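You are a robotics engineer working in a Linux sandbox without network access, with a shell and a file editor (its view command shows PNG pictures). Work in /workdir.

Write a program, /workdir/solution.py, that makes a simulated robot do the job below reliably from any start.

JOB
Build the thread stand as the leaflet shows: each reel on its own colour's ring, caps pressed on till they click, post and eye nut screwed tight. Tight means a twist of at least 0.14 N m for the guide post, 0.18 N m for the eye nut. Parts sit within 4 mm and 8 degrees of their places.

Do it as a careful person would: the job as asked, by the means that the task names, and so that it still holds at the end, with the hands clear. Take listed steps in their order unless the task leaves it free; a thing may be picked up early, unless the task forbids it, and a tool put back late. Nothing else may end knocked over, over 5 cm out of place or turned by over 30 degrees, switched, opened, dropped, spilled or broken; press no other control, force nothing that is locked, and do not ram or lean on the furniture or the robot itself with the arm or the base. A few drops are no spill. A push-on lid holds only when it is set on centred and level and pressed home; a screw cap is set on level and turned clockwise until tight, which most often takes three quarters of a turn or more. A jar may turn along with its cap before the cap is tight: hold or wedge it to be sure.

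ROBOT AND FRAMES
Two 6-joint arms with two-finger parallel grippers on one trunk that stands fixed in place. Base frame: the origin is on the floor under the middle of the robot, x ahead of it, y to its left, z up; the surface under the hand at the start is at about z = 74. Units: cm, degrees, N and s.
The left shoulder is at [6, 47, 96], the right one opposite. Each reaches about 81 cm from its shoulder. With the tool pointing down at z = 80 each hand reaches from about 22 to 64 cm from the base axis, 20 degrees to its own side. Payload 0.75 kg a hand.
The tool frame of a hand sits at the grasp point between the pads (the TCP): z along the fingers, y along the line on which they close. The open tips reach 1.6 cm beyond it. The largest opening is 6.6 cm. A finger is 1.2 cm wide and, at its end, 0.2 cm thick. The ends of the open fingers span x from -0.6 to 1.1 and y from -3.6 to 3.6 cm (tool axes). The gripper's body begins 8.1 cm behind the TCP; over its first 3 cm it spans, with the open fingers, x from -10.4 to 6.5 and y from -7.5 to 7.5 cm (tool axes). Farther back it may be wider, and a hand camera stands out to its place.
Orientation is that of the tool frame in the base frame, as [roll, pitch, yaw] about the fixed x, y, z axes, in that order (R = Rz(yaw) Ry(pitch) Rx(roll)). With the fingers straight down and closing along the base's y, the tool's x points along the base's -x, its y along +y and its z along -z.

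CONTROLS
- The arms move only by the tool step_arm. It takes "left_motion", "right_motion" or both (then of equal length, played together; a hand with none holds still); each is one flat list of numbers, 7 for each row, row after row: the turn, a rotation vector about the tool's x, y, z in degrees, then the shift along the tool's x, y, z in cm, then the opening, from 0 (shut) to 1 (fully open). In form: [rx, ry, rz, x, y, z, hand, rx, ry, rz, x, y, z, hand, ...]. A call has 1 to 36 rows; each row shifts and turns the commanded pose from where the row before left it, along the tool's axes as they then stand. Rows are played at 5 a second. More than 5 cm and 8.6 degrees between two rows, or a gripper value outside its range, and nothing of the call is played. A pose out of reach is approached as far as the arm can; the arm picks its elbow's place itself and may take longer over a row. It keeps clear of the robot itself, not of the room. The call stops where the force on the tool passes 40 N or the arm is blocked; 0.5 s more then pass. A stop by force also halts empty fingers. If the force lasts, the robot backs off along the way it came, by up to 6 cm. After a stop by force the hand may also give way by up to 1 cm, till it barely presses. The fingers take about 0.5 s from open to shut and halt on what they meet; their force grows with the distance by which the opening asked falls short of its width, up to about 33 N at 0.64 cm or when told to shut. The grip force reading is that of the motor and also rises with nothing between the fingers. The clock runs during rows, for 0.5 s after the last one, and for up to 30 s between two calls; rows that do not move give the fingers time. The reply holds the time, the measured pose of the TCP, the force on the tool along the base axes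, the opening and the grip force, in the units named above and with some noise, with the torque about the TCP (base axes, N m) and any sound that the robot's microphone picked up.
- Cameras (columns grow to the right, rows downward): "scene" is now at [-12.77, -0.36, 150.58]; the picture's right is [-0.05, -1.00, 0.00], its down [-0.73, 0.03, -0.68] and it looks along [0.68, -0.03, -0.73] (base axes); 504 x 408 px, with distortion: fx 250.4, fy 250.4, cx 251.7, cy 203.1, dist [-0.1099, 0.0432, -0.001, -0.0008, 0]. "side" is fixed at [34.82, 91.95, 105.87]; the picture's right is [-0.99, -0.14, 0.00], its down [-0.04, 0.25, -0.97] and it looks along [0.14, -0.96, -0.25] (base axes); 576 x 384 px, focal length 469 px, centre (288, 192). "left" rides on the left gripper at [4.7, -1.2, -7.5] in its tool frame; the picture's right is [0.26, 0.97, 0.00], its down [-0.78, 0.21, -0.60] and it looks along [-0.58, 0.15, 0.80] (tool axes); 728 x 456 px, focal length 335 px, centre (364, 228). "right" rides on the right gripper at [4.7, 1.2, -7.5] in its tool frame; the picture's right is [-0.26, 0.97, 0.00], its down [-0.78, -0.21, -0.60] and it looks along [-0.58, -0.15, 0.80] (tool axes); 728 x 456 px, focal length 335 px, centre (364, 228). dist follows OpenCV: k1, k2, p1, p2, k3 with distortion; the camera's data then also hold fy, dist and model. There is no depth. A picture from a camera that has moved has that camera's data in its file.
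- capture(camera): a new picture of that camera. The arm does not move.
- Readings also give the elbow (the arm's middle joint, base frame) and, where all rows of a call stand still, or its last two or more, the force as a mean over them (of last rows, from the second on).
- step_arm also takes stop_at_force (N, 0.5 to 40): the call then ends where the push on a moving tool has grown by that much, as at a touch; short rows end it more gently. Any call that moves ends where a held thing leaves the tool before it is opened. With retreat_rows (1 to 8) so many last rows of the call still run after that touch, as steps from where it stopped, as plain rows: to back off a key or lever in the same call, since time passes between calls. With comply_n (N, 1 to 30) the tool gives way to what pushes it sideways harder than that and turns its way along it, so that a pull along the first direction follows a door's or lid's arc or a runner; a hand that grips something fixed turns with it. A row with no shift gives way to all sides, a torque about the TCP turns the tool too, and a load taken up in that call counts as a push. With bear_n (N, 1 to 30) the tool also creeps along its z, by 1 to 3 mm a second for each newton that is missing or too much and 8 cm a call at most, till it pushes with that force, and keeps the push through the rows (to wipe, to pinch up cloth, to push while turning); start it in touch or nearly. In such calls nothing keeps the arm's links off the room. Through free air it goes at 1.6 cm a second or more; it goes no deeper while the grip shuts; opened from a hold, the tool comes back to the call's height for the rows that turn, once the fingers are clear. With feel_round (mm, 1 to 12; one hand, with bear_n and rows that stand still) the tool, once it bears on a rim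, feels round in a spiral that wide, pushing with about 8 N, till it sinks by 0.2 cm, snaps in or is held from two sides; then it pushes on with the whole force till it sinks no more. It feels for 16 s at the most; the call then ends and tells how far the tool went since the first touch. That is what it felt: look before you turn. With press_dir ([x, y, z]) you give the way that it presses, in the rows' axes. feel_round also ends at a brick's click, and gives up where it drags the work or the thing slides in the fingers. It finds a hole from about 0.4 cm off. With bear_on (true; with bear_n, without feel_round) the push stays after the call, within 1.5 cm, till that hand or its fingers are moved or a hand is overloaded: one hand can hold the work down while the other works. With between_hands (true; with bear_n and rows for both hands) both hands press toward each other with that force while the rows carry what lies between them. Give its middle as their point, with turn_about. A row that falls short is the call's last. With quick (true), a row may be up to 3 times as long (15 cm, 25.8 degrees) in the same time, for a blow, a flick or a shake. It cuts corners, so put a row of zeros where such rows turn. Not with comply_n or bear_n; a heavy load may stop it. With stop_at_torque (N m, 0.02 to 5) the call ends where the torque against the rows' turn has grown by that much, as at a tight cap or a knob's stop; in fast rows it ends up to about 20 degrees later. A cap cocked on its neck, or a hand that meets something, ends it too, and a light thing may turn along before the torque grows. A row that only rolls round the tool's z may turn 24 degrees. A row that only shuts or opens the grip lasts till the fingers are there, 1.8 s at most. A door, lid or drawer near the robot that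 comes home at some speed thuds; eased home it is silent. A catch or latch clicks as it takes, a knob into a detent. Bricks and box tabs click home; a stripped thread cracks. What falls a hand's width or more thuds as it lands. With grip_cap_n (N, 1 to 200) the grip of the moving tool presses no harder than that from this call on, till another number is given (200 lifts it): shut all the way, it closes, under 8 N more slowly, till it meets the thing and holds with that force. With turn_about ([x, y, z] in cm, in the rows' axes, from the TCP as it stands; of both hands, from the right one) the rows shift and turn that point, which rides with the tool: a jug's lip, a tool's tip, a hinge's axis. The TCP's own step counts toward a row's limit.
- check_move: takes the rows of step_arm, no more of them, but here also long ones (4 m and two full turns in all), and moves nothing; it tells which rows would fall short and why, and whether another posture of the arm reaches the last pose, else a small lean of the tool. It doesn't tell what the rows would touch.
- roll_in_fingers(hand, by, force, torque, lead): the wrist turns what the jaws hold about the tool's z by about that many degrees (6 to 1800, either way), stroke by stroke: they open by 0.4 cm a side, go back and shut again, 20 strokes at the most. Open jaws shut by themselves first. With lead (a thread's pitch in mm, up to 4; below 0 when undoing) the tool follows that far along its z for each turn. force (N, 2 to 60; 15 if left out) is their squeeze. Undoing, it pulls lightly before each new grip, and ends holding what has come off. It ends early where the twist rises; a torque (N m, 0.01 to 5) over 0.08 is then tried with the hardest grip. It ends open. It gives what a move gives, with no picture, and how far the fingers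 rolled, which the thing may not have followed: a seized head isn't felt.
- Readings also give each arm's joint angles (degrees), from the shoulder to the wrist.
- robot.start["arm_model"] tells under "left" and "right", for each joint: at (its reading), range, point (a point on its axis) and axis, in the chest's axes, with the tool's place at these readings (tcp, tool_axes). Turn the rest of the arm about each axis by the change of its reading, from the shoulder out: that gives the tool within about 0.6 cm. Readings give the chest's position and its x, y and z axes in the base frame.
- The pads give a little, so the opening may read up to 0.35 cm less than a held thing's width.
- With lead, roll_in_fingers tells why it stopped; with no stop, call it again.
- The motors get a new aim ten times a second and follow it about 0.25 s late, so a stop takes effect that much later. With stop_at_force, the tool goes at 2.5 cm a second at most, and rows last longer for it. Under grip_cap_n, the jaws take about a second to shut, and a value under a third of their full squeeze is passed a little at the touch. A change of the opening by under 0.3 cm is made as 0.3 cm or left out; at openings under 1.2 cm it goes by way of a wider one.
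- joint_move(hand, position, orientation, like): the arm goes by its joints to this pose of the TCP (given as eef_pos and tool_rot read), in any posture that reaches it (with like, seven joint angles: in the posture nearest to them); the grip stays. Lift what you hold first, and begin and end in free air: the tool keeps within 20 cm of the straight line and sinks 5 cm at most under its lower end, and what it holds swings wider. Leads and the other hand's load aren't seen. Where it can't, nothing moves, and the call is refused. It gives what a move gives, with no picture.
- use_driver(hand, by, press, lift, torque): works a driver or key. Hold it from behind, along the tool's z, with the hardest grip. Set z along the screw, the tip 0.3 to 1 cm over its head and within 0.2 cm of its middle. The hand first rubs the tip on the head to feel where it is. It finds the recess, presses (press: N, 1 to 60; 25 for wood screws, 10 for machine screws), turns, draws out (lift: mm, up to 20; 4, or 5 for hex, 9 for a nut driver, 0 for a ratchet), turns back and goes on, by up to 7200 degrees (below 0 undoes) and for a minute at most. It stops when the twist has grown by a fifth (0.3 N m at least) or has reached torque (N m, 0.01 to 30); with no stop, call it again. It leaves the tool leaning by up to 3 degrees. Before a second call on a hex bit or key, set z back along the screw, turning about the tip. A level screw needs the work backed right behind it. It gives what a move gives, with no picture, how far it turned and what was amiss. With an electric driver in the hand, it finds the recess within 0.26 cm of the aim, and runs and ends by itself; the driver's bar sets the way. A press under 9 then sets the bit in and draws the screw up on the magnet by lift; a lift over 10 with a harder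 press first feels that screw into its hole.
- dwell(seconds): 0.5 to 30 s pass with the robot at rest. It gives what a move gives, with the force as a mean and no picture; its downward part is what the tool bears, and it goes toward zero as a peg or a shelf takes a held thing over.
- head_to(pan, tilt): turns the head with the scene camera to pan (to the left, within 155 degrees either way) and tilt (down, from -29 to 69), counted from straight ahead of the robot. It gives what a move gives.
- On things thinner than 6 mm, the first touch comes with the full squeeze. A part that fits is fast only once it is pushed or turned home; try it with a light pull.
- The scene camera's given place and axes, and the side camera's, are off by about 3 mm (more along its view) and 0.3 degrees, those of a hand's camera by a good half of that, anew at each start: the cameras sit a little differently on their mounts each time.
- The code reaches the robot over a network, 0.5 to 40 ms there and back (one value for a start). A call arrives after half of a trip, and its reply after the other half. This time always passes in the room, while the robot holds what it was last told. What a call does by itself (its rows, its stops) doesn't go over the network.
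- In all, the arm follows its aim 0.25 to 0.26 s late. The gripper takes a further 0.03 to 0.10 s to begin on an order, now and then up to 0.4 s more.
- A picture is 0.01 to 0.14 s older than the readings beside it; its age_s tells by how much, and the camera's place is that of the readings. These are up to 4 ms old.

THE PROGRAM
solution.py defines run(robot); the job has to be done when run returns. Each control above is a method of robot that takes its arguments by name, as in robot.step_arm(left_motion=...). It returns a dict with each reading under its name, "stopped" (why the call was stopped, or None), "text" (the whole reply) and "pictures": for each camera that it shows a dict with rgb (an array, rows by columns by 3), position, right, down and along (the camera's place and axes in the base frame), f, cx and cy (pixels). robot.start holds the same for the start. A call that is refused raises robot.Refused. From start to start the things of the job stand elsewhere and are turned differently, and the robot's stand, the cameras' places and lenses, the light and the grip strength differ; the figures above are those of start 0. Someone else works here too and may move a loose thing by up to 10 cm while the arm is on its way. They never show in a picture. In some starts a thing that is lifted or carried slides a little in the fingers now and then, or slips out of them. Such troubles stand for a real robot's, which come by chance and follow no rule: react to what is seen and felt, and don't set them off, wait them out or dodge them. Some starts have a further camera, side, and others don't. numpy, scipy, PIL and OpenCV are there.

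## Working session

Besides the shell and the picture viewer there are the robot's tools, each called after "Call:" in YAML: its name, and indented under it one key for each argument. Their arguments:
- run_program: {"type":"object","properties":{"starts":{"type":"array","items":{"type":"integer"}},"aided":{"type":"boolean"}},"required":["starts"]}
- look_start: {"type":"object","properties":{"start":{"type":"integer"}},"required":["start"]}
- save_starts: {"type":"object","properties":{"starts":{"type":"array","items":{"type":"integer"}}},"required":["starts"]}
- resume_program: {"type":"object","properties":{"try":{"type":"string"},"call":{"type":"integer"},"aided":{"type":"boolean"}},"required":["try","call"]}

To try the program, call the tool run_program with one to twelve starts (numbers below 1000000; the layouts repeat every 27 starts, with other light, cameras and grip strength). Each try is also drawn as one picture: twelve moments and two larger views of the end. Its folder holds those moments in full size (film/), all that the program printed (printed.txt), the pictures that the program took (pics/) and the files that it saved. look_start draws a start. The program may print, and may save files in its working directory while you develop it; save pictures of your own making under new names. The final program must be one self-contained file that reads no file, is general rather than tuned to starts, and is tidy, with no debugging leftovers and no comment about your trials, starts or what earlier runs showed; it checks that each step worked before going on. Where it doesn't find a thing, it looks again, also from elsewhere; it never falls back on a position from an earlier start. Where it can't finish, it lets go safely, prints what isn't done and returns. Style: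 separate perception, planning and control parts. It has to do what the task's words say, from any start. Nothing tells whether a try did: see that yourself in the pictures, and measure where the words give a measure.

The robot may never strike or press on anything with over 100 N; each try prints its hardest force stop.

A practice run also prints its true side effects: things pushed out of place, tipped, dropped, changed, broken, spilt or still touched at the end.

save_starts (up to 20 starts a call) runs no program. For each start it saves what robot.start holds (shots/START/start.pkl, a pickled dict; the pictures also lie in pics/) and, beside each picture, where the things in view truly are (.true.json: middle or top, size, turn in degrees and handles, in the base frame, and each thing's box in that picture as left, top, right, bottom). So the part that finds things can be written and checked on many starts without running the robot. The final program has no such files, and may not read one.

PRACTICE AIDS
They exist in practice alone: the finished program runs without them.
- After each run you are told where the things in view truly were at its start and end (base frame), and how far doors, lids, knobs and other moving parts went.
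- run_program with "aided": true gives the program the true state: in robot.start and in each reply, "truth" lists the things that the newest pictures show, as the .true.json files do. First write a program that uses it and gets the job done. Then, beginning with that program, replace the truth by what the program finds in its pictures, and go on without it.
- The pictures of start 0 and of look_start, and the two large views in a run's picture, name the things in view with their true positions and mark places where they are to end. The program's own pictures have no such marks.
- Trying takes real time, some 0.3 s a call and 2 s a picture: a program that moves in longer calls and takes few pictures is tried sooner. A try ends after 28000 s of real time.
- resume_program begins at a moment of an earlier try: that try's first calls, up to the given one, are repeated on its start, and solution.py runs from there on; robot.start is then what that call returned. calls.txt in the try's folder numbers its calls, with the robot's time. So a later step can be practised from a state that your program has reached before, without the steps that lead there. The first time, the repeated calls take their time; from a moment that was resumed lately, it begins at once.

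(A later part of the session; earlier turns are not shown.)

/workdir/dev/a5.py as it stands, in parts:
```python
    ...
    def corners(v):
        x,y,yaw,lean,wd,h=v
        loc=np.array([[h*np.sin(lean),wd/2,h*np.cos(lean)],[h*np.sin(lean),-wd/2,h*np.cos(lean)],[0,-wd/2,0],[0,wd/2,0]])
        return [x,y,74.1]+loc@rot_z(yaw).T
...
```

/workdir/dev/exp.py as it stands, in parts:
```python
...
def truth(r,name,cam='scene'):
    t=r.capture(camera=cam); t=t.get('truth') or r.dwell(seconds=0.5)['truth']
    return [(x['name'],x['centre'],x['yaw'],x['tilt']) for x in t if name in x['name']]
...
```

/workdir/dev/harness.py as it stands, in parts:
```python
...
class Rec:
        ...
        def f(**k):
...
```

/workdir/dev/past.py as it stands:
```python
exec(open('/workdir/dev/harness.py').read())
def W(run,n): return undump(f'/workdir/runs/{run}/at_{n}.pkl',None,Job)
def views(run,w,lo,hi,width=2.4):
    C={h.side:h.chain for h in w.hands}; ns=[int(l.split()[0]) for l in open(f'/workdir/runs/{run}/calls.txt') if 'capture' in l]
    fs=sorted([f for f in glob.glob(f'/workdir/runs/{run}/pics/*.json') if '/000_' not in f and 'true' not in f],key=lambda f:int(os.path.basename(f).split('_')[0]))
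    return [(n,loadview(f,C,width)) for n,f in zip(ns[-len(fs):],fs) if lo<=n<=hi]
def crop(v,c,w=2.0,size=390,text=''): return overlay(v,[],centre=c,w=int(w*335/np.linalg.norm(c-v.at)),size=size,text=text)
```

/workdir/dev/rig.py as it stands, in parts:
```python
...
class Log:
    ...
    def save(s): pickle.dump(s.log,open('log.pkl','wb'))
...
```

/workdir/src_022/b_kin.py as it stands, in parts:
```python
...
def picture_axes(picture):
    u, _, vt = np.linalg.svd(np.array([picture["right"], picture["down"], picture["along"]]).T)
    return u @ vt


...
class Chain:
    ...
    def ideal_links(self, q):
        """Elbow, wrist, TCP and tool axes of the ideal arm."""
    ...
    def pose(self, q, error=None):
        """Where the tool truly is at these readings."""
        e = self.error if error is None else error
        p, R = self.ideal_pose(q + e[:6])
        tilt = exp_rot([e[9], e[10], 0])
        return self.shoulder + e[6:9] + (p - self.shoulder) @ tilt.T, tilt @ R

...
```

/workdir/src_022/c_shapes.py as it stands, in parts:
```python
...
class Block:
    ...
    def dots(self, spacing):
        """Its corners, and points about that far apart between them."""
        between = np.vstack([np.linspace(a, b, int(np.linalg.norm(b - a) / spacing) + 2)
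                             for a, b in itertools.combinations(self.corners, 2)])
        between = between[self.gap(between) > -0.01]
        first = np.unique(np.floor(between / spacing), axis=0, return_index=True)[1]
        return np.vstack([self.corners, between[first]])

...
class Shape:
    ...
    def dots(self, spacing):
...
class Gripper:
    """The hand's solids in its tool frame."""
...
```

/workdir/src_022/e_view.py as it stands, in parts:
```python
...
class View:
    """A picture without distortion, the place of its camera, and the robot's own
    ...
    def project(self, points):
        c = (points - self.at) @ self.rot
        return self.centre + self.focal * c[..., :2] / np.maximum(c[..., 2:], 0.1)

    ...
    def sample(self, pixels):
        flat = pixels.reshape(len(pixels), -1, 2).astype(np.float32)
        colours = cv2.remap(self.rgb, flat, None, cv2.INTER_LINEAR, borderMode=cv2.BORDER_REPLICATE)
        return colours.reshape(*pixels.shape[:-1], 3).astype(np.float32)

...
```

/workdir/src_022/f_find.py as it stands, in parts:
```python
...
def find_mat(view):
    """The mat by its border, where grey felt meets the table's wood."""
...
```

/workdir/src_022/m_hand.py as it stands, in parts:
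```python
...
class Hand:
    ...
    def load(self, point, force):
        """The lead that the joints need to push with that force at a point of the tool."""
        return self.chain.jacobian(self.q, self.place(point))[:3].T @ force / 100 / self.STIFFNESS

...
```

```bash
cd /workdir && awk '/enter guide post/{f=1} f' runs/022_start408/log.txt | cut -c1-260 | head -130; grep -B8 -A6 "doesn't reach there" runs/022_start408/log.txt | cut -c1-220
```

```text
#631 t1001 enter guide post lean 6
    #637 t1010 hover r 0.17 t 0.00 z 0.52 | peck r -0.09 t -0.01 z -0.45 | bear r -0.04 t -0.05 z -0.83 Fz 12 | end r -0.07 t -0.04 z -0.83 True sunk 0.00
      thread True j6 1 -> 159 pull 0.01
    seen guide post 0.59/159 [-0.03 -0.08 0.15] 0.8
#649 t1027 screw guide post lift 0.15
    seen guide post 0.68/151 [0.06 0.06 0.32] 0.5
 *0.09    #660 t1048 stroke [37.25 -4.84 90.19] idle 0.09 0.11 0.11 0.10 0.11 0.13 0.14 0.12 -> False j6 150 w 2.48
    #672 t1068 stroke [37.29 -4.93 90.04] idle 0.11 0.10 0.14 0.16 0.10 0.10 0.14 0.14 -> False j6 150 w 2.48
    #685 t1091 stroke [37.26 -4.97 89.81] idle 0.11 0.11 0.17 0.11 0.11 0.15 0.13 0.15 -> False j6 150 w 2.48
    #697 t1111 stroke [37.25 -4.94 89.99] idle 0.12 0.05 0.11 0.11 0.15 0.10 0.14 0.11 -> False j6 150 w 2.48
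    #709 t1132 stroke [37.41 -4.88 89.92] idle 0.11 0.09 0.27 -> True j6 -59 w 2.52
    TIGHTEN idle 0.11 0.31/15 *0.34/15 0.35/14 *0.32/14 0.27/14 0.28/14 0.22/14 0.13/14 0.28/14 0.38/12 *0.34/12 0.33/9 0.47/9 *0.46/9 peak 0.35 grip 26
    seen guide post 0.67/126 [0.03 0.13 0.02] 0.4
#735 t1158 take disc right [56.57 -18.69 75.47] [0.00 0.00 1.00] lean 5 pitch 6 hold [0.38 0.00 1.40]
    held [0.34 -0.02 1.30] 6 w 3.52
#744 t1170 enter tension disc lean 6
    #751 t1181 hover r 0.05 t -0.02 z 0.36 | peck r 0.03 t -0.01 z -0.24 | bear r -0.05 t -0.01 z -1.75 Fz 8 | end r -0.07 t -0.01 z -1.75 True sunk 0.00
    seen tension disc 0.71/158 [-0.02 -0.06 -0.14] 1.6
#762 t1192 take nut right [45.18 -29.75 76.23] [-0.16 0.98 -0.13] lean 37 pitch 59 hold [0.00 0.00 0.55]
      in hand #772 t1211 moved [-0.13 -0.02 0.17] 1.2 deg
    held [-0.14 -0.02 0.77] 59 w 2.4
#772 t1211 set_down [48.01 -25.67 76.65] [0.00 0.00 1.00] lean 59
      in hand #774 t1218 moved [-0.10 -0.02 0.25] 1.2 deg
      follow_up nut 0.62/166 [0.13 -0.54 0.14]
    left [('nut', [47.6, -26.1, 76.6], 0)]
#780 t1225 take nut right [47.63 -26.08 76.60] [-0.00 0.00 1.00] lean 0 pitch 0 hold [0.35 0.00 0.30]
    held [0.32 -0.01 0.28] 0 w 2.44
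#790 t1242 enter eye nut lean 0
    #795 t1250 hover r 0.07 t 0.52 z 0.61 | peck r 0.09 t 0.53 z -0.04 | end r 0.09 t 0.53 z -0.04 False sunk 0.00
    #803 t1259 hover r -0.02 t -0.05 z 0.38 | peck r -0.04 t -0.05 z -0.02 | end r -0.04 t -0.05 z -0.02 False sunk 0.00
    #811 t1269 hover r -0.05 t 0.01 z 0.32 | peck r -0.07 t 0.01 z -0.04 | end r -0.07 t 0.01 z -0.04 False sunk 0.01
    #819 t1278 hover r 0.13 t -0.01 z 0.40 | peck r 0.04 t -0.03 z -0.06 | end r 0.04 t -0.03 z -0.06 False sunk 0.00
    #826 t1286 hover r -0.08 t -0.02 z 0.36 | peck r -0.17 t 0.00 z -0.28 | end r -0.17 t 0.00 z -0.28 True sunk 0.23
      thread True j6 -4 -> 159 pull -0.00
    seen eye nut 0.49/196 [-0.05 -0.05 0.29] 1.1
#833 t1298 screw eye nut lift 0.29
    seen eye nut 0.63/199 [-0.09 -0.16 0.39] 1.5
 *0.10    #843 t1317 stroke [37.27 -4.78 93.53] idle 0.10 0.14 0.13 0.12 0.09 0.16 0.10 0.11 -> False j6 150 w 2.4
    #855 t1338 stroke [37.45 -4.76 93.40] idle 0.12 0.11 0.11 0.10 0.09 0.12 0.11 0.13 -> False j6 150 w 2.4
    #868 t1360 stroke [37.36 -4.82 93.24] idle 0.11 0.10 0.11 0.16 0.12 0.12 0.09 0.14 -> False j6 150 w 2.4
    #880 t1381 stroke [37.23 -4.82 93.17] idle 0.11 0.10 0.12 0.10 0.11 0.13 0.11 0.14 -> False j6 150 w 2.4
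    #892 t1401 stroke [37.29 -4.79 93.22] idle 0.11 0.11 0.14 0.15 0.12 0.12 0.14 0.13 -> False j6 150 w 2.4
    #904 t1423 stroke [37.34 -4.80 93.19] idle 0.12 0.13 0.13 0.11 0.16 0.10 0.13 0.10 -> False j6 150 w 2.4
    #917 t1445 stroke [37.41 -4.81 93.22] idle 0.12 0.13 0.08 0.09 0.12 0.07 0.26 -> True j6 116 w 2.44
    TIGHTEN idle 0.12 0.33/37 *0.27/37 0.32/37 *0.26/37 0.31/37 *0.23/37 0.27/37 *0.22/37 0.20/37 0.14/37 0.13/37 0.24/37 0.34/36 *0.28/36 0.40/34 *0.32/34 0.40/33 *0.33/33 0.36/32 *0.30/32 peak 0.22 grip 28
    seen eye nut 0.65/199 [-0.10 -0.04 0.00] 0.6
#957 t1484 screw eye nut lift 0.00
    seen eye nut 0.49/178 [0.04 -0.02 -0.41] 4.1
 *0.11    TIGHTEN idle 0.11 0.24/32 *0.21/32 0.32/32 *0.28/32 0.36/32 *0.29/32 0.39/32 *0.33/32 0.33/31 *0.30/31 0.11/31 0.15/31 0.18/31 0.24/31 0.28/31 0.22/31   #988 step_arm stopped in row 2 (right hand): the held thing left the tool; the commanded pose is 
!!! Setback: the right hand stopped: stopped in row 2 (right hand): the held thing left the tool; the commanded pose is now the measured one.
#991 t1524 recover [('left', 3.96, None), ('right', 4.0, None)]
#994 t1527 screw eye nut lift -0.00
#1000 t1540 relocated [36.27 -5.62 78.30] 3.8
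!!! Setback: the base wasn't where it had been.
#1000 t1540 recover [('left', 3.96, None), ('right', 4.0, None)]
#1003 t1543 screw eye nut lift -0.00
    seen eye nut 0.53/179 [0.01 -0.04 -0.40] 3.0
 *0.10/30    TIGHTEN idle 0.10 0.13/30 *0.13/30 0.23/30 *0.22/30 0.31/30 *0.28/30 0.32/30 *0.30/30 0.32/30 *0.30/30 0.30/29 *0.28/29 0.09/29 0.13/29 0.15/30 0.25/30 0.27/30 0.21/30 peak 0.20 grip 27
    seen eye nut 0.29/177 [0.03 -0.08 -0.39] 1.3
    seen eye nut 0.26/302 [-0.17 0.00 0.11] 1.4
!!! Setback: the eye nut sticks before it is home.
#1046 t1591 recover [('left', 3.96, None), ('right', 4.0, None)]
#1053 t1600 study [36.45 -5.44 79.30] 2 + [] - [] missing ['nut']
#1060 t1624 study [64.67 -53.12 76.10] 2 + [] - [] missing ['nut']
#1066 t1633 study [64.12 -58.25 76.10] 2 + [] - [] missing ['nut']
   #1069 step_arm stopped in row 2 (right hand): the arm was blocked (hand on something outside); the commanded pose is now the measured one ['stops so far: 1', 'stopped in row 2 (right hand): the arm was blocked (hand on something outside); the commanded pose
!!! Setback: the right hand stopped: stopped in row 2 (right hand): the arm was blocked (hand on something outside); the commanded pose is now the measured one.
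#1069 t1640 recover [('left', 3.96, None), ('right', 4.0, None)]
   #1070 step_arm None ['stops so far: 1']
   #1071 step_arm None ['stops so far: 1']
   #1072 step_arm None ['stops so far: 1']
   #1073 step_arm None ['stops so far: 1']
   #1074 step_arm None ['stops so far: 1']
   #1075 step_arm None ['stops so far: 1']
   #1077 step_arm None ['stops so far: 1']
   #1078 step_arm None ['stops so far: 1']
#1079 t1655 study [36.45 -5.44 79.30] 2 + [] - [] missing ['nut']
   #1080 step_arm None ['stops so far: 1']
   #1081 step_arm None ['stops so far: 1']
   #1083 step_arm None ['stops so far: 1']
   #1085 step_arm None ['stops so far: 1']
   #1086 step_arm None ['stops so far: 1']
   #1087 step_arm None ['stops so far: 1']
#1088 t1678 study [64.15 -57.30 76.10] 2 + [] - [] missing ['nut']
   #1089 step_arm None ['stops so far: 1']
   #1090 step_arm None ['stops so far: 1']
   #1092 step_arm None ['stops so far: 1']
   #1093 step_arm None ['stops so far: 1']
   #1094 step_arm None ['stops so far: 1']
#1095 t1693 study [72.81 -56.35 76.10] 2 + [] - [] missing ['nut']
   #1096 step_arm None ['stops so far: 1']
   #1097 step_arm None ['stops so far: 1']
   #1098 step_arm None ['stops so far: 1']
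   #1100 step_arm None ['stops so far: 1']
   #1101 step_arm None ['stops so far: 1']
#1102 t1702 study [80.05 -50.68 76.10] 2 + [] - [] missing ['nut']
   #1103 step_arm None ['stops so far: 1']
   #1104 step_arm None ['stops so far: 1']
   #1105 step_arm None ['stops so far: 1']
#1106 t1707 study [84.33 -60.11 76.10] 1 + [] - [] missing ['nut']
   #1107 step_arm None ['stops so far: 1']
   #1108 step_arm None ['stops so far: 1']
   #1110 step_arm None ['stops so far: 1']
#1111 t1716 study [61.14 -29.93 76.10] 2 + [] - [] missing ['nut']
   #1112 step_arm None ['stops so far: 1']
   #1114 step_arm None ['stops so far: 1']
#1115 t1724 study [50.37 -9.88 76.10] 2 + [] - [] missing ['nut']
   #1116 step_arm None ['stops so far: 1']
   #1117 step_arm None ['stops so far: 1']
   #1119 step_arm None ['stops so far: 1']
#1120 t1735 study [36.29 -5.61 79.29] 2 + [] - [] missing ['nut']
   #1121 step_arm None ['stops so far: 1']
   #1122 step_arm None ['stops so far: 1']
   #1123 step_arm None ['stops so far: 1']
   #1125 step_arm None ['stops so far: 1']
#1126 t1757 study [41.50 0.00 76.10] 2 + [] - [] missing ['nut']
   #1127 step_arm None ['stops so far: 1']
   #1129 step_arm None ['stops so far: 1']
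#1130 t1764 study [29.00 0.00 76.10] 2 + [] - [] missing ['nut']
   #1131 step_arm None ['stops so far: 1']
   #1133 step_arm None ['stops so far: 1']
#1134 t1776 study [29.00 -15.00 76.10] 2 + [] - [] missing ['nut']
   #1135 step_arm None ['stops so far: 1']
   #1136 step_arm None ['stops so far: 1']
   #1137 step_arm None ['stops so far: 1']
   #1138 step_arm None ['stops so far: 1']
   #1139 step_arm None ['stops so far: 1']
   #1141 step_arm None ['stops so far: 1']
#1142 t1798 study [41.50 -15.00 76.10] 2 + [] - [] missing ['nut']
   #1143 step_arm None ['stops so far: 1']
    #461 t742 hover r 0.12 t -0.02 z 0.48 | peck r -0.11 t -0.12 z -0.64   #468 step_arm None ['heard: snap']
 | bear r -0.02 t -0.17 z -1.20 Fz 18 | end r 0.03 t -0.17 z -1.19 True sunk 0.00
    seen cap on the blue reel 0.77/96 [-0.05 -0.08 0.21] 1.6
#473 t755 take cap right [51.70 -24.21 75.64] [0.00 -0.00 1.00] lean 5 pitch 6 hold [0.37 0.00 1.27]
      in hand #484 t772 moved [-0.02 -0.01 0.01] 6.5 deg
    held [0.46 -0.01 1.32] 0 w 2.44
#484 t772 enter cap on the green reel lean 0
      in hand #487 t781 moved [-0.02 -0.00 -0.02] 6.9 deg
!!! Setback: the right hand doesn't reach there.
#487 t781 recover [('left', 4.24, None), ('right', 2.44, 'cap')]
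#490 t785 set_down [54.06 -28.58 75.65] [0.00 0.00 1.00] lean 6
      TRUTH #491 reel cap [53.4, -28.7, 78.4] 2
    left [('cap', [53.9, -28.6, 75.6], 0)]
    seen cap on the green reel 0.20/128 [0.03 -0.07 0.17] 1.8
#503 t813 take cap left [44.36 43.33 74.53] [0.00 -0.00 1.00] lean 5 pitch 6 hold [0.37 0.00 1.27]
```

```bash
cd /workdir && cat > /tmp/v1.py <<'EOF'
exec(open('/workdir/dev/past.py').read())
ims=[]
for run,lo,hi in (('022_start418',1069,1090),('022_start408',1046,1069)):
    n=max(int(f.split('_')[-1][:-4]) for f in glob.glob(f'/workdir/runs/{run}/at_*.pkl') if int(f.split('_')[-1][:-4])<=lo)
    w=W(run,n); print(run,w.bench.mat.at,[s.corners.round(0).tolist() for s in w.bench.leaflet])
    vs=views(run,w,lo,hi,4)
    print([(n,type(v).__name__,v.at.round(0).tolist()) for n,v in vs])
    sel=[v for n,v in vs if not isinstance(v,HandView)][:1]+[v for n,v in vs if isinstance(v,HandView)][-2:]
    ims+=[cv2.resize(v.rgb,(600,420)) for v in sel]
Image.fromarray(np.vstack([np.hstack(ims[:3]),np.hstack(ims[3:6])])).save('/workdir/view/v1.jpg',quality=85)
EOF
python /tmp/v1.py; grep -h "leant\|blocked" runs/0[12]*/log.txt | cut -c1-120 | wc -l; grep -l "leant\|blocked" runs/0[12]*/log.txt
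```

```text
022_start418 [44.71 -2.22 75.08] [[[62.0, -12.0, 74.0], [64.0, 31.0, 74.0], [76.0, -13.0, 101.0], [78.0, 30.0, 101.0], [84.0, -13.0, 101.0], [86.0, 30.0, 102.0], [84.0, -13.0, 74.0], [86.0, 30.0, 75.0]]]
[(1069, 'HandView', [26.0, 3.0, 107.0]), (1074, 'HandView', [25.0, 5.0, 99.0]), (1076, 'HandView', [24.0, -7.0, 99.0]), (1078, 'View', [-13.0, 0.0, 150.0]), (1081, 'HandView', [61.0, -57.0, 99.0]), (1083, 'HandView', [54.0, -65.0, 96.0]), (1085, 'HandView', [64.0, -64.0, 96.0]), (1089, 'HandView', [58.0, -67.0, 93.0])]
022_start408 [45.08  2.79 75.09] [[[69.0, -23.0, 74.0], [61.0, 19.0, 74.0], [83.0, -21.0, 101.0], [75.0, 22.0, 101.0], [90.0, -20.0, 101.0], [83.0, 23.0, 101.0], [91.0, -20.0, 74.0], [83.0, 23.0, 74.0]]]
[(1046, 'HandView', [28.0, -1.0, 109.0]), (1051, 'HandView', [29.0, 6.0, 99.0]), (1053, 'HandView', [23.0, -2.0, 99.0]), (1055, 'View', [-13.0, 0.0, 150.0]), (1058, 'HandView', [60.0, -53.0, 95.0]), (1060, 'HandView', [51.0, -50.0, 96.0]), (1062, 'HandView', [54.0, -53.0, 92.0]), (1066, 'HandView', [56.0, -59.0, 98.0])]
18
runs/022_start408/log.txt
runs/022_start418/log.txt
```

View /workdir/view/v1.jpg

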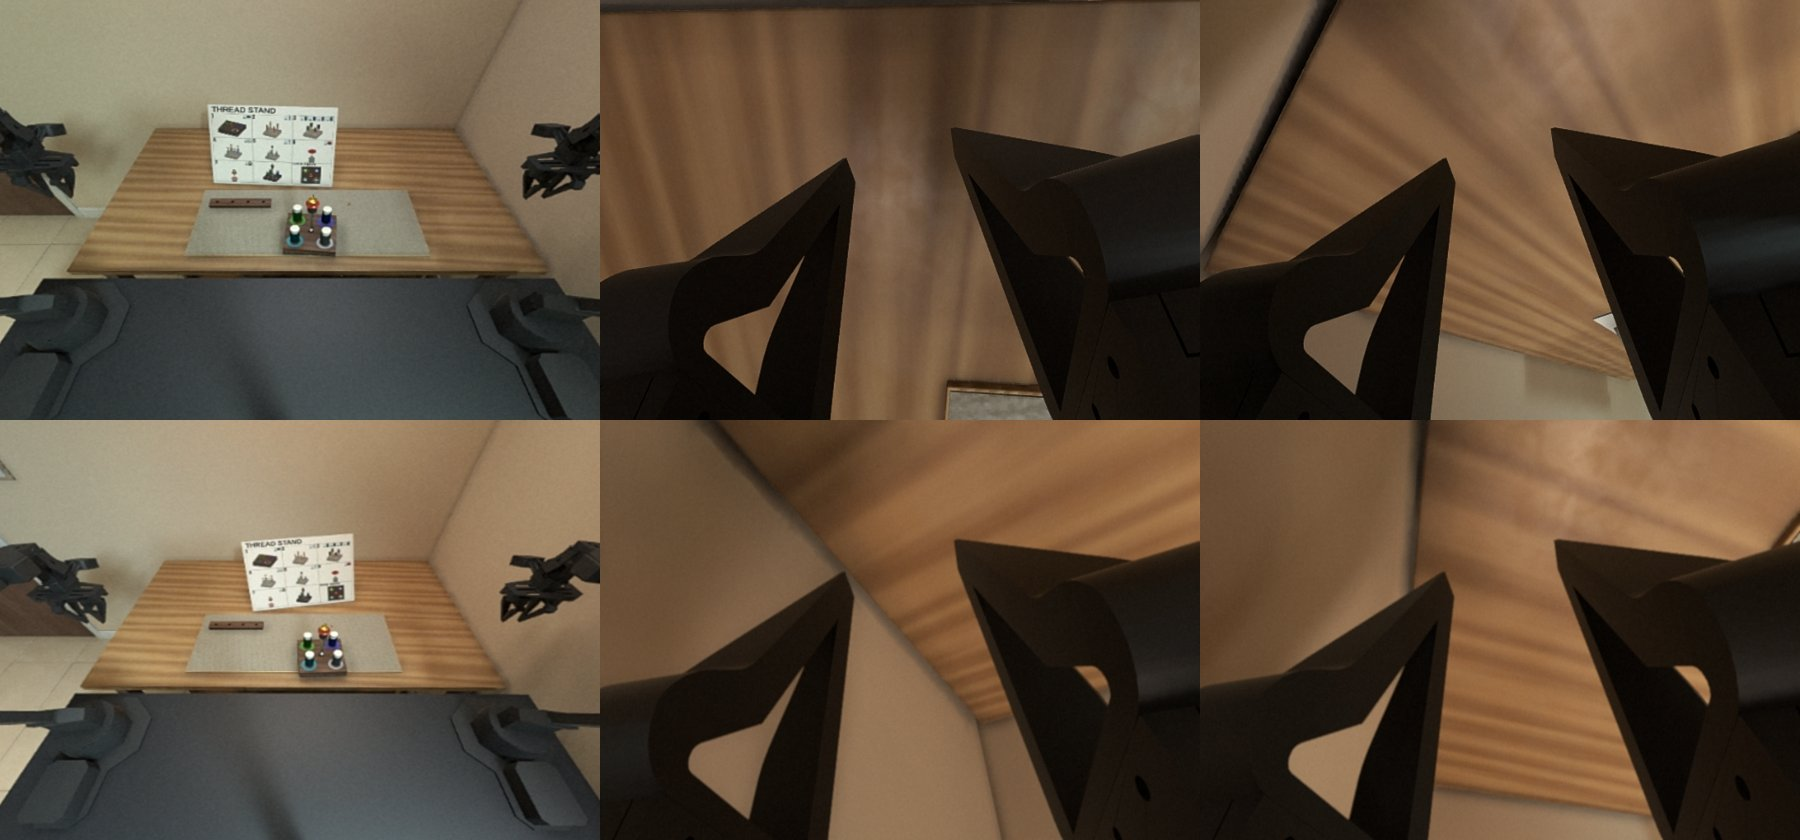

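```bash
cd /workdir && cat > /tmp/v2.py <<'EOF'
exec(open('/workdir/dev/past.py').read())
ims=[]
for n in range(27):
    st=pickle.load(open(f'/workdir/shots/{n}/start.pkl','rb')); p=st['pictures']['scene']; v=View(p,p['position'],picture_axes(p)); m=find_mat(v)
    print(n,m and (m.at.round(1).tolist(),round(deg(math.atan2(m.rot[1,0],m.rot[0,0])))),end='; ')
    x,y=np.meshgrid(np.arange(70,-30,-0.7),np.arange(90,-90,-0.7),indexing='ij'); P=np.stack([x+m.at[0],y+m.at[1],0*x+74],-1)
    im=v.sample(v.project(P)).astype(np.uint8).copy()
    for yy in (65,-65): im[::4,int((90-yy)/0.7)]=(255,0,0)
    ims.append(im)
ims.append(ims[0]*0)
Image.fromarray(np.vstack([np.hstack(ims[i:i+7]) for i in range(0,28,7)])).save('/workdir/view/v2.jpg',quality=88)
print()
for run,lo,hi in (('022_start418',1085,1089),('022_start408',1060,1066)):
    n=max(int(f.split('_')[-1][:-4]) for f in glob.glob(f'/workdir/runs/{run}/at_*.pkl') if int(f.split('_')[-1][:-4])<=lo)
    w=W(run,n)
    for n,v in views(run,w,lo,hi,4):
        p,R=v.chain.pose(v.q); b,r=Gripper.dots(4.0); print(run,n,'min y rel mat %.1f'%((p+r@R.T)[:,1].min()-w.bench.mat.at[1]),'wrist',v.chain.ideal_links(v.q)[1][1]-w.bench.mat.at[1])
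EOF
python /tmp/v2.py
```

```text
0 ([44.0, 2.0, 75.1], 0); 1 ([43.5, -7.5, 75.1], 0); 2 ([44.0, 2.5, 75.1], 0); 3 ([44.5, 2.5, 75.1], 0); 4 ([44.5, -7.5, 75.1], 0); 5 ([44.5, 2.0, 75.1], 0); 6 ([49.5, -2.0, 75.1], 0); 7 ([44.0, -2.0, 75.1], 0); 8 ([44.0, 2.0, 75.1], 0); 9 ([49.0, -7.0, 75.1], 0); 10 ([49.0, 2.0, 75.1], 0); 11 ([43.5, 2.5, 75.1], 0); 12 ([44.5, -7.5, 75.1], 0); 13 ([45.0, -2.0, 75.1], 0); 14 ([44.5, 2.0, 75.1], 0); 15 ([44.0, -3.0, 75.1], 0); 16 ([44.0, -7.5, 75.1], 0); 17 ([44.0, 2.5, 75.1], 0); 18 ([48.5, -2.0, 75.1], 0); 19 ([49.0, 2.0, 75.1], 0); 20 ([44.0, 2.5, 75.1], 0); 21 ([44.0, -6.5, 75.1], 0); 22 ([43.5, 2.0, 75.1], 0); 23 ([44.5, 2.0, 75.1], 0); 24 ([44.5, -7.5, 75.1], 0); 25 ([48.5, 3.0, 75.1], 0); 26 ([44.5, 2.0, 75.1], 0); 
022_start418 1085 min y rel mat -63.8 wrist -53.949739279510034
022_start418 1089 min y rel mat -69.9 wrist -64.58146583325048
022_start408 1060 min y rel mat -61.3 wrist -54.00604567419965
022_start408 1062 min y rel mat -65.7 wrist -57.001895318863326
022_start408 1066 min y rel mat -67.8 wrist -60.31277369059646
```

View /workdir/view/v2.jpg

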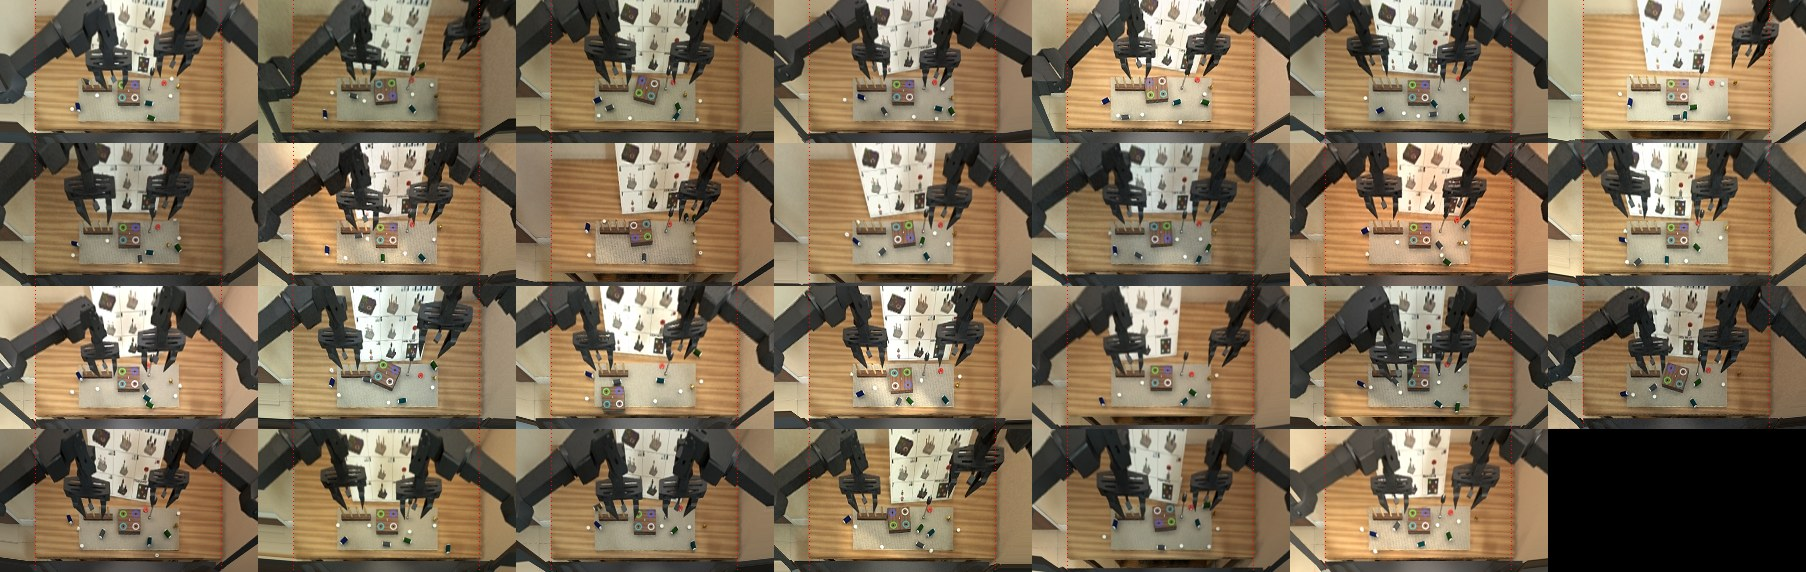

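```bash
cd /workdir && cat > /tmp/t1.py <<'EOF'
import glob,pickle,re,numpy as np
for run in sorted(glob.glob('/workdir/runs/02[12]_*')):
    L=open(run+'/log.txt').read().split('\n'); T=pickle.load(open(run+'/truth.pkl','rb'))
    B=[(n,np.array(t['centre'][:2]),t['yaw']) for n,_,tr in T for t in tr if isinstance(t,dict) and t.get('name')=='thread stand base']
    def at(n): return min(B,key=lambda b:abs(b[0]-n))
    out=[]; last=0; what=''
    for i,l in enumerate(L):
        m=re.search(r'#(\d+) t',l)
        if ' screw ' in l: what=l.split()[3][0]
        if 'TIGHTEN' in l and 'peak' in l:
            nxt=[int(re.search(r'#(\d+)',x).group(1)) for x in L[i+1:] if re.search(r'#(\d+) t',x)]
            a=at(last); b=at(nxt[0]) if nxt else B[-1]
            vals=re.findall(r' (\d\.\d\d)/(\d+)',l); pk=re.search(r'peak (\S+) grip (\d+)',l)
            out.append('%s pk%s g%s n%d turn%d d%.1f'%(what,pk.group(1),pk.group(2),len(vals),(int(vals[0][1])-int(vals[-1][1]))%360 if vals else -1,np.linalg.norm(a[1]-b[1])))
        if m: last=int(m.group(1))
    print(run[-12:],' | '.join(out))
EOF
python /tmp/t1.py; grep -h TIGHTEN runs/022_start4{12,23,28,31,05,09,19}/log.txt | sed 's/ \*[0-9./]*//g' | cut -c1-200
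```

```text
021_start271 g pk0.24 g32 n2 turn2 d0.0 | e pk0.00 g32 n7 turn17 d0.0 | e pk0.29 g32 n4 turn6 d0.1
021_start280 g pk0.06 g25 n7 turn18 d0.0 | g pk0.35 g25 n7 turn13 d0.0 | e pk0.19 g25 n12 turn4 d0.0 | e pk0.26 g25 n12 turn1 d0.1
021_start286 g pk0.30 g23 n4 turn8 d0.0
021_start291 g pk0.24 g32 n5 turn10 d0.1 | e pk0.33 g32 n7 turn14 d0.1
021_start299 g pk0.36 g25 n1 turn0 d0.0 | e pk0.21 g25 n12 turn5 d0.0 | e pk0.28 g25 n11 turn1 d0.0
021_start303 
021_start305 g pk0.28 g33 n6 turn12 d0.1
021_start319 g pk0.29 g25 n5 turn9 d0.1 | e pk0.01 g25 n5 turn11 d0.0 | e pk0.23 g25 n12 turn10 d0.2 | e pk0.24 g25 n12 turn3 d0.4
021_start321 g pk0.26 g30 n4 turn2 d0.0
022_start405 g pk0.05 g32 n7 turn18 d0.0 | g pk0.25 g32 n3 turn5 d0.0 | e pk0.04 g32 n7 turn18 d0.0 | e pk0.01 g32 n7 turn18 d0.1 | e pk0.28 g31 n9 turn6 d0.0
022_start408 g pk0.35 g26 n10 turn6 d0.1 | e pk0.22 g28 n12 turn5 d0.0 | e pk0.20 g27 n12 turn0 d1.0
022_start409 g pk0.31 g26 n8 turn0 d0.0 | e pk0.20 g28 n12 turn10 d0.0 | e pk0.24 g28 n12 turn2 d0.0
022_start412 g pk0.01 g26 n7 turn18 d0.1 | g pk0.37 g24 n10 turn12 d0.0 | e pk0.18 g26 n12 turn5 d0.2 | e pk0.26 g26 n12 turn2 d0.2
022_start418 g pk0.03 g24 n7 turn16 d0.0 | g pk0.28 g24 n7 turn14 d0.1 | e pk0.21 g24 n12 turn1 d0.1 | e pk0.26 g24 n12 turn3 d0.7
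022_start419 g pk0.32 g33 n1 turn0 d0.0 | e pk0.28 g32 n12 turn7 d0.0
022_start423 g pk0.31 g32 n1 turn0 d0.1 | e pk0.29 g31 n11 turn4 d0.1
022_start428 g pk0.30 g31 n1 turn0 d0.0 | e pk0.24 g31 n12 turn6 d0.1 | e pk0.30 g32 n8 turn0 d0.0
022_start431 g pk0.04 g32 n7 turn18 d0.0 | g pk0.25 g32 n1 turn0 d0.0 | e pk0.01 g32 n7 turn18 d0.0 | e pk0.19 g32 n12 turn8 d0.0 | e pk0.26 g33 n12 turn2 d0.0
    TIGHTEN idle 0.10 0.12/76 0.13/73 0.09/70 0.05/67 0.13/64 0.09/61 0.11/58 peak 0.01 grip 26
    TIGHTEN idle 0.11 0.25/30 0.29/30 0.15/30 0.23/30 0.31/28 0.34/26 0.31/23 0.32/21 0.29/18 0.50/18 peak 0.37 grip 24
    TIGHTEN idle 0.11 0.29/21 0.27/21 0.26/21 0.21/21 0.15/20 0.13/20 0.21/20 0.28/20 0.35/19 0.32/18 0.37/17 0.32/16 peak 0.18 grip 26
    TIGHTEN idle 0.08 0.30/16 0.26/16 0.20/16 0.19/16 0.11/16 0.19/16 0.28/15 0.35/15 0.38/14 0.40/14 0.35/14 0.35/14 peak 0.26 grip 26
    TIGHTEN idle 0.12 0.41/19 peak 0.31 grip 32
    TIGHTEN idle 0.13 0.44/11 0.43/10 0.37/10 0.36/9 0.28/9 0.28/9 0.23/9 0.23/9 0.35/9 0.49/9 0.52/7 peak 0.29 grip 31
    TIGHTEN idle 0.10 0.42/137 peak 0.30 grip 31
    TIGHTEN idle 0.09 0.23/197 0.31/197 0.21/197 0.25/196 0.16/196 0.08/196 0.22/196 0.30/196 0.34/195 0.40/193 0.34/191 0.38/191 peak 0.24 grip 31
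    TIGHTEN idle 0.08 0.35/190 0.31/190 0.28/190 0.22/190 0.17/190 0.16/190 0.25/190 0.46/190 peak 0.30 grip 32
    TIGHTEN idle 0.08 0.09/275 0.10/272 0.08/269 0.11/266 0.10/263 0.11/261 0.10/257 peak 0.04 grip 32
    TIGHTEN idle 0.08 0.30/170 peak 0.25 grip 32
    TIGHTEN idle 0.09 0.12/264 0.06/260 0.11/258 0.11/254 0.09/251 0.09/248 0.10/246 peak 0.01 grip 32
    TIGHTEN idle 0.10 0.27/29 0.27/26 0.27/25 0.31/24 0.36/22 0.33/22 0.29/21 0.22/21 0.20/21 0.13/21 0.12/21 0.19/21 peak 0.19 grip 32
    TIGHTEN idle 0.08 0.24/21 0.25/21 0.17/21 0.12/21 0.10/21 0.23/21 0.34/20 0.42/20 0.39/19 0.29/19 0.30/19 0.28/19 peak 0.26 grip 33
    TIGHTEN idle 0.09 0.15/118 0.11/115 0.10/112 0.13/109 0.09/106 0.15/103 0.14/100 peak 0.05 grip 32
    TIGHTEN idle 0.11 0.31/142 0.35/140 0.34/137 peak 0.25 grip 32
    TIGHTEN idle 0.08 0.12/20 0.11/16 0.14/13 0.11/11 0.11/8 0.12/5 0.10/2 peak 0.04 grip 32
    TIGHTEN idle 0.10 0.10/286 0.10/283 0.10/280 0.07/277 0.11/274 0.08/271 0.09/268 peak 0.01 grip 32
    TIGHTEN idle 0.10 0.34/65 0.22/65 0.24/65 0.15/65 0.17/65 0.33/64 0.34/62 0.43/60 0.47/59 peak 0.28 grip 31
    TIGHTEN idle 0.11 0.31/291 0.28/291 0.27/291 0.28/291 0.22/291 0.22/291 0.33/291 0.44/291 peak 0.31 grip 26
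    TIGHTEN idle 0.12 0.26/39 0.25/36 0.32/33 0.35/31 0.42/29 0.31/29 0.34/29 0.30/29 0.24/29 0.18/29 0.16/29 0.14/29 peak 0.20 grip 28
    TIGHTEN idle 0.08 0.29/29 0.36/28 0.41/28 0.29/28 0.31/28 0.26/28 0.23/28 0.16/28 0.14/28 0.17/28 0.23/27 0.31/27 peak 0.24 grip 28
    TIGHTEN idle 0.11 0.45/140 peak 0.32 grip 33
    TIGHTEN idle 0.10 0.27/264 0.20/264 0.19/264 0.15/264 0.28/264 0.35/264 0.41/262 0.42/260 0.43/258 0.38/258 0.39/257 0.32/257 peak 0.28 grip 32
```

```bash
cd /workdir && grep -B7 -A12 "Setback" runs/022_start431/log.txt | cut -c1-200; echo ------; grep -B5 -A9 "Setback" runs/022_start419/log.txt | cut -c1-200; echo -----;  grep -B4 -A4 "Setback" runs/022_start409/log.txt runs/022_start405/log.txt runs/022_start428/log.txt -h| cut -c1-200; grep -h -m1 -A6 "enter spindle" runs/022_start409/log.txt | cut -c1-200
```

```text
#758 t1205 enter tension disc lean 0
    #766 t1217 hover r 0.03 t 0.02 z 0.32 | peck r 0.01 t -0.00 z -0.40 | bear r 0.02 t -0.05 z -1.74 Fz 3 | end r 0.01 t -0.04 z -1.73 True sunk 0.00
    seen tension disc 0.77/156 [-0.00 -0.02 -0.13] 0.2
#777 t1228 take nut right [50.08 -36.17 75.20] [-0.95 0.31 -0.05] lean 33 pitch 59 hold [-0.17 0.00 0.80]
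    held [-0.28 -0.04 0.80] 59 w 2.38
#789 t1250 set_down [48.73 -27.81 76.65] [0.00 0.00 1.00] lean 59
   #790 step_arm stopped in row 6 (right hand): the held thing left the tool; the commanded pose is now the measured one ['stopped in row 6 (right hand): the held thing left the tool; the commanded po
!!! Setback: the right hand stopped: stopped in row 6 (right hand): the held thing left the tool; the commanded pose is now the measured one.
#790 t1252 recover [('left', 3.98, None), ('right', 0.0, 'nut')]
#799 t1264 study [49.88 -36.85 75.00] 2 + [('nut', [46.7, -37.3, 74.9], 121)] - [] missing []
#799 t1264 take nut right [46.72 -37.27 74.90] [-0.63 0.58 -0.52] lean 3 pitch -119 hold [1.22 0.00 1.25]
    held [1.16 -0.04 1.20] -119 w 2.41
#810 t1288 set_down [48.73 -27.81 76.34] [0.50 -0.87 0.00] lean 29
      follow_up nut 0.63/142 [-0.39 -0.33 0.11]
    left [('nut', [48.2, -28.4, 76.4], 89)]
#819 t1304 take nut right [48.16 -28.41 76.37] [0.51 -0.86 0.01] lean 53 pitch -36 hold [0.59 0.00 0.43]
    held [0.53 -0.02 0.37] -35 w 2.44
#827 t1320 set_down [45.70 -21.82 76.65] [0.00 0.00 1.00] lean 35
    left [('nut', [45.6, -21.8, 76.7], 0)]
#836 t1336 take nut right [45.59 -21.80 76.68] [-0.00 0.00 1.00] lean 0 pitch 0 hold [0.35 0.00 0.30]
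------
#696 t1119 enter tension disc lean 19
    #703 t1132 hover r 0.04 t 0.06 z 0.56 | peck r -0.03 t 0.02 z -0.52 | bear r -0.03 t -0.12 z -1.76 Fz 7 | end r -0.06 t -0.11 z -1.75 True sunk 0.00
    seen tension disc 0.77/141 [-0.01 -0.06 -0.12] 0.6
#714 t1143 take nut right [46.18 -27.02 75.72] [-0.43 -0.56 -0.71] lean 15 pitch -119 hold [1.22 0.00 1.25]
      follow_up nut 0.67/111 [0.35 0.36 -0.31]
!!! Setback: the nut lies otherwise than planned for.
#716 t1151 recover [('left', 4.05, None), ('right', 3.96, None)]
#719 t1154 take nut right [46.53 -26.66 75.42] [-0.38 -0.18 -0.91] lean 26 pitch -132 hold [1.09 0.00 1.77]
      follow_up nut 0.39/119 [0.12 -0.15 -0.22]
!!! Setback: the nut wasn't where it had been.
#721 t1161 recover [('left', 4.05, None), ('right', 3.96, None)]
#728 t1171 study [46.53 -26.66 76.10] 2 + [('nut', [46.0, -27.1, 76.4], 88)] - [] missing []
#728 t1171 take nut right [46.02 -27.08 76.36] [-0.84 -0.54 0.02] lean 7 pitch -96 hold [1.34 0.00 1.20]
    held [1.35 0.00 1.13] -96 w 2.37
#738 t1189 set_down [50.94 -28.95 76.34] [-0.50 0.87 0.00] lean 6
    left [('nut', [50.8, -29.0, 76.2], 90)]
#746 t1202 take nut right [50.79 -29.03 76.19] [-0.52 0.86 -0.01] lean 37 pitch 54 hold [-0.14 0.00 0.75]
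    held [-0.25 -0.04 0.84] 54 w 2.43
#756 t1223 set_down [50.94 -28.95 76.65] [0.00 0.00 1.00] lean 54
-----
 | bear r -0.02 t -0.07 z -1.02 Fz 18 | end r -0.06 t -0.06 z -0.79 True sunk 0.00
    seen cap on the blue reel 0.77/86 [-0.01 -0.00 -0.04] 1.5
#522 t795 take cap left [30.88 14.44 75.99] [-0.11 0.55 0.82] lean 16 pitch 18 hold [0.35 0.00 1.10]
      follow_up cap 0.10/99 [-0.10 0.01 -0.35]
!!! Setback: the cap wasn't where it had been.
#526 t808 recover [('left', 3.96, None), ('right', 3.96, None)]
#533 t816 study [30.88 14.44 76.10] 2 + [('cap', [32.1, 21.8, 75.6], 0)] - [] missing []
#533 t816 take cap right [28.27 -20.77 74.80] [-0.46 -0.03 0.89] lean 9 pitch -18 hold [0.35 0.00 1.10]
    held [0.27 -0.01 0.94] -17 w 2.41
--
      trim failed #774 t1178
    #781 t1185 hover r 0.04 t 0.04 z 0.24 | peck r -0.01 t -0.05 z -0.25 | bear r -0.01 t -0.00 z -1.73 Fz 5 | end r -0.07 t -0.04 z -1.72 True sunk 0.00
    seen tension disc 0.78/160 [0.03 -0.10 -0.14] 0.9
#794 t1198 take nut right [51.71 -40.83 76.09] [0.22 0.90 -0.37] lean 15 pitch 96 hold [-0.25 0.00 0.81]
!!! Setback: the nut lies otherwise than planned for.
#797 t1207 recover [('left', 3.96, None), ('right', 3.96, None)]
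#800 t1210 take nut right [51.52 -40.78 76.42] [0.01 1.00 -0.01] lean 54 pitch -36 hold [0.59 0.00 0.43]
      in hand #814 t1236 moved [0.15 -0.02 -0.15] 0.2 deg
    held [0.85 -0.02 0.27] -36 w 2.41
--
 | bear r -0.26 t 0.19 z -0.93 Fz 16 | end r -0.24 t 0.15 z -0.90 True sunk 0.00
    seen cap on the teal reel 0.79/97 [-0.03 -0.03 0.05] 0.2
#508 t796 take cap left [47.15 23.64 75.62] [-0.00 0.00 1.00] lean 18 pitch 18 hold [0.45 0.00 1.42]
      follow_up cap 0.03/85 [-0.10 -0.10 0.05]
!!! Setback: the cap wasn't where it had been.
#510 t800 recover [('left', 4.02, None), ('right', 3.98, None)]
#517 t808 study [47.15 23.64 76.10] 2 + [('cap', [42.2, 31.3, 75.7], 0)] - [] missing []
#517 t808 take cap left [42.23 31.31 75.66] [0.00 -0.00 1.00] lean 17 pitch 18 hold [0.45 0.00 1.42]
    held [0.32 0.04 1.40] 18 w 2.44
--
#428 t703 take cap right [50.70 -29.66 75.64] [-0.00 0.00 1.00] lean 0 pitch 0 hold [0.35 0.00 1.27]
      TRUTH #429 reel cap [54.2, -28.5, 75.7] 0
      TRUTH #430 reel cap [55.0, -28.4, 75.7] 0
      follow_up cap 0.06/86 [0.19 0.17 -0.00]
!!! Setback: the cap wasn't where it had been.
#430 t712 recover [('left', 4.25, None), ('right', 3.94, None)]
      TRUTH #431 reel cap [56.8, -28.2, 75.7] 0
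#437 t722 study [50.70 -29.66 76.10] 2 + [('cap', [56.6, -28.9, 75.6], 0)] - [] missing []
#437 t722 take cap right [56.63 -28.94 75.62] [-0.00 0.00 1.00] lean 0 pitch 0 hold [0.35 0.00 1.27]
#115 t241 enter spindle in the silver ring lean 29
    #124 t255 hover r 0.17 t 0.03 z 0.57 | peck r 0.06 t 0.06 z -0.10 | end r 0.06 t 0.06 z -0.10 False sunk 0.00
    #137 t271 hover r 0.06 t -0.02 z 0.22 | peck r -0.11 t -0.15 z 0.02 | end r -0.11 t -0.15 z 0.02 False sunk 0.00
    #145 t280 hover r 0.25 t -0.00 z 0.32 | peck r 0.25 t 0.03 z -0.04 | end r 0.25 t 0.03 z -0.04 False sunk 0.07
    #157 t295 hover r 0.04 t 0.01 z 0.44 | peck r -0.08 t -0.02 z -0.46 | bear r -0.40 t 0.01 z -2.56 Fz 14      in hand #169 t306 moved [-0.32 -0.02 -0.45] 6.5 deg
 | end r -0.65 t -0.10 z -1.97 True sunk 0.47
    seen spindle in the silver ring 0.83/111 [0.03 -0.10 -0.05] 0.6
```

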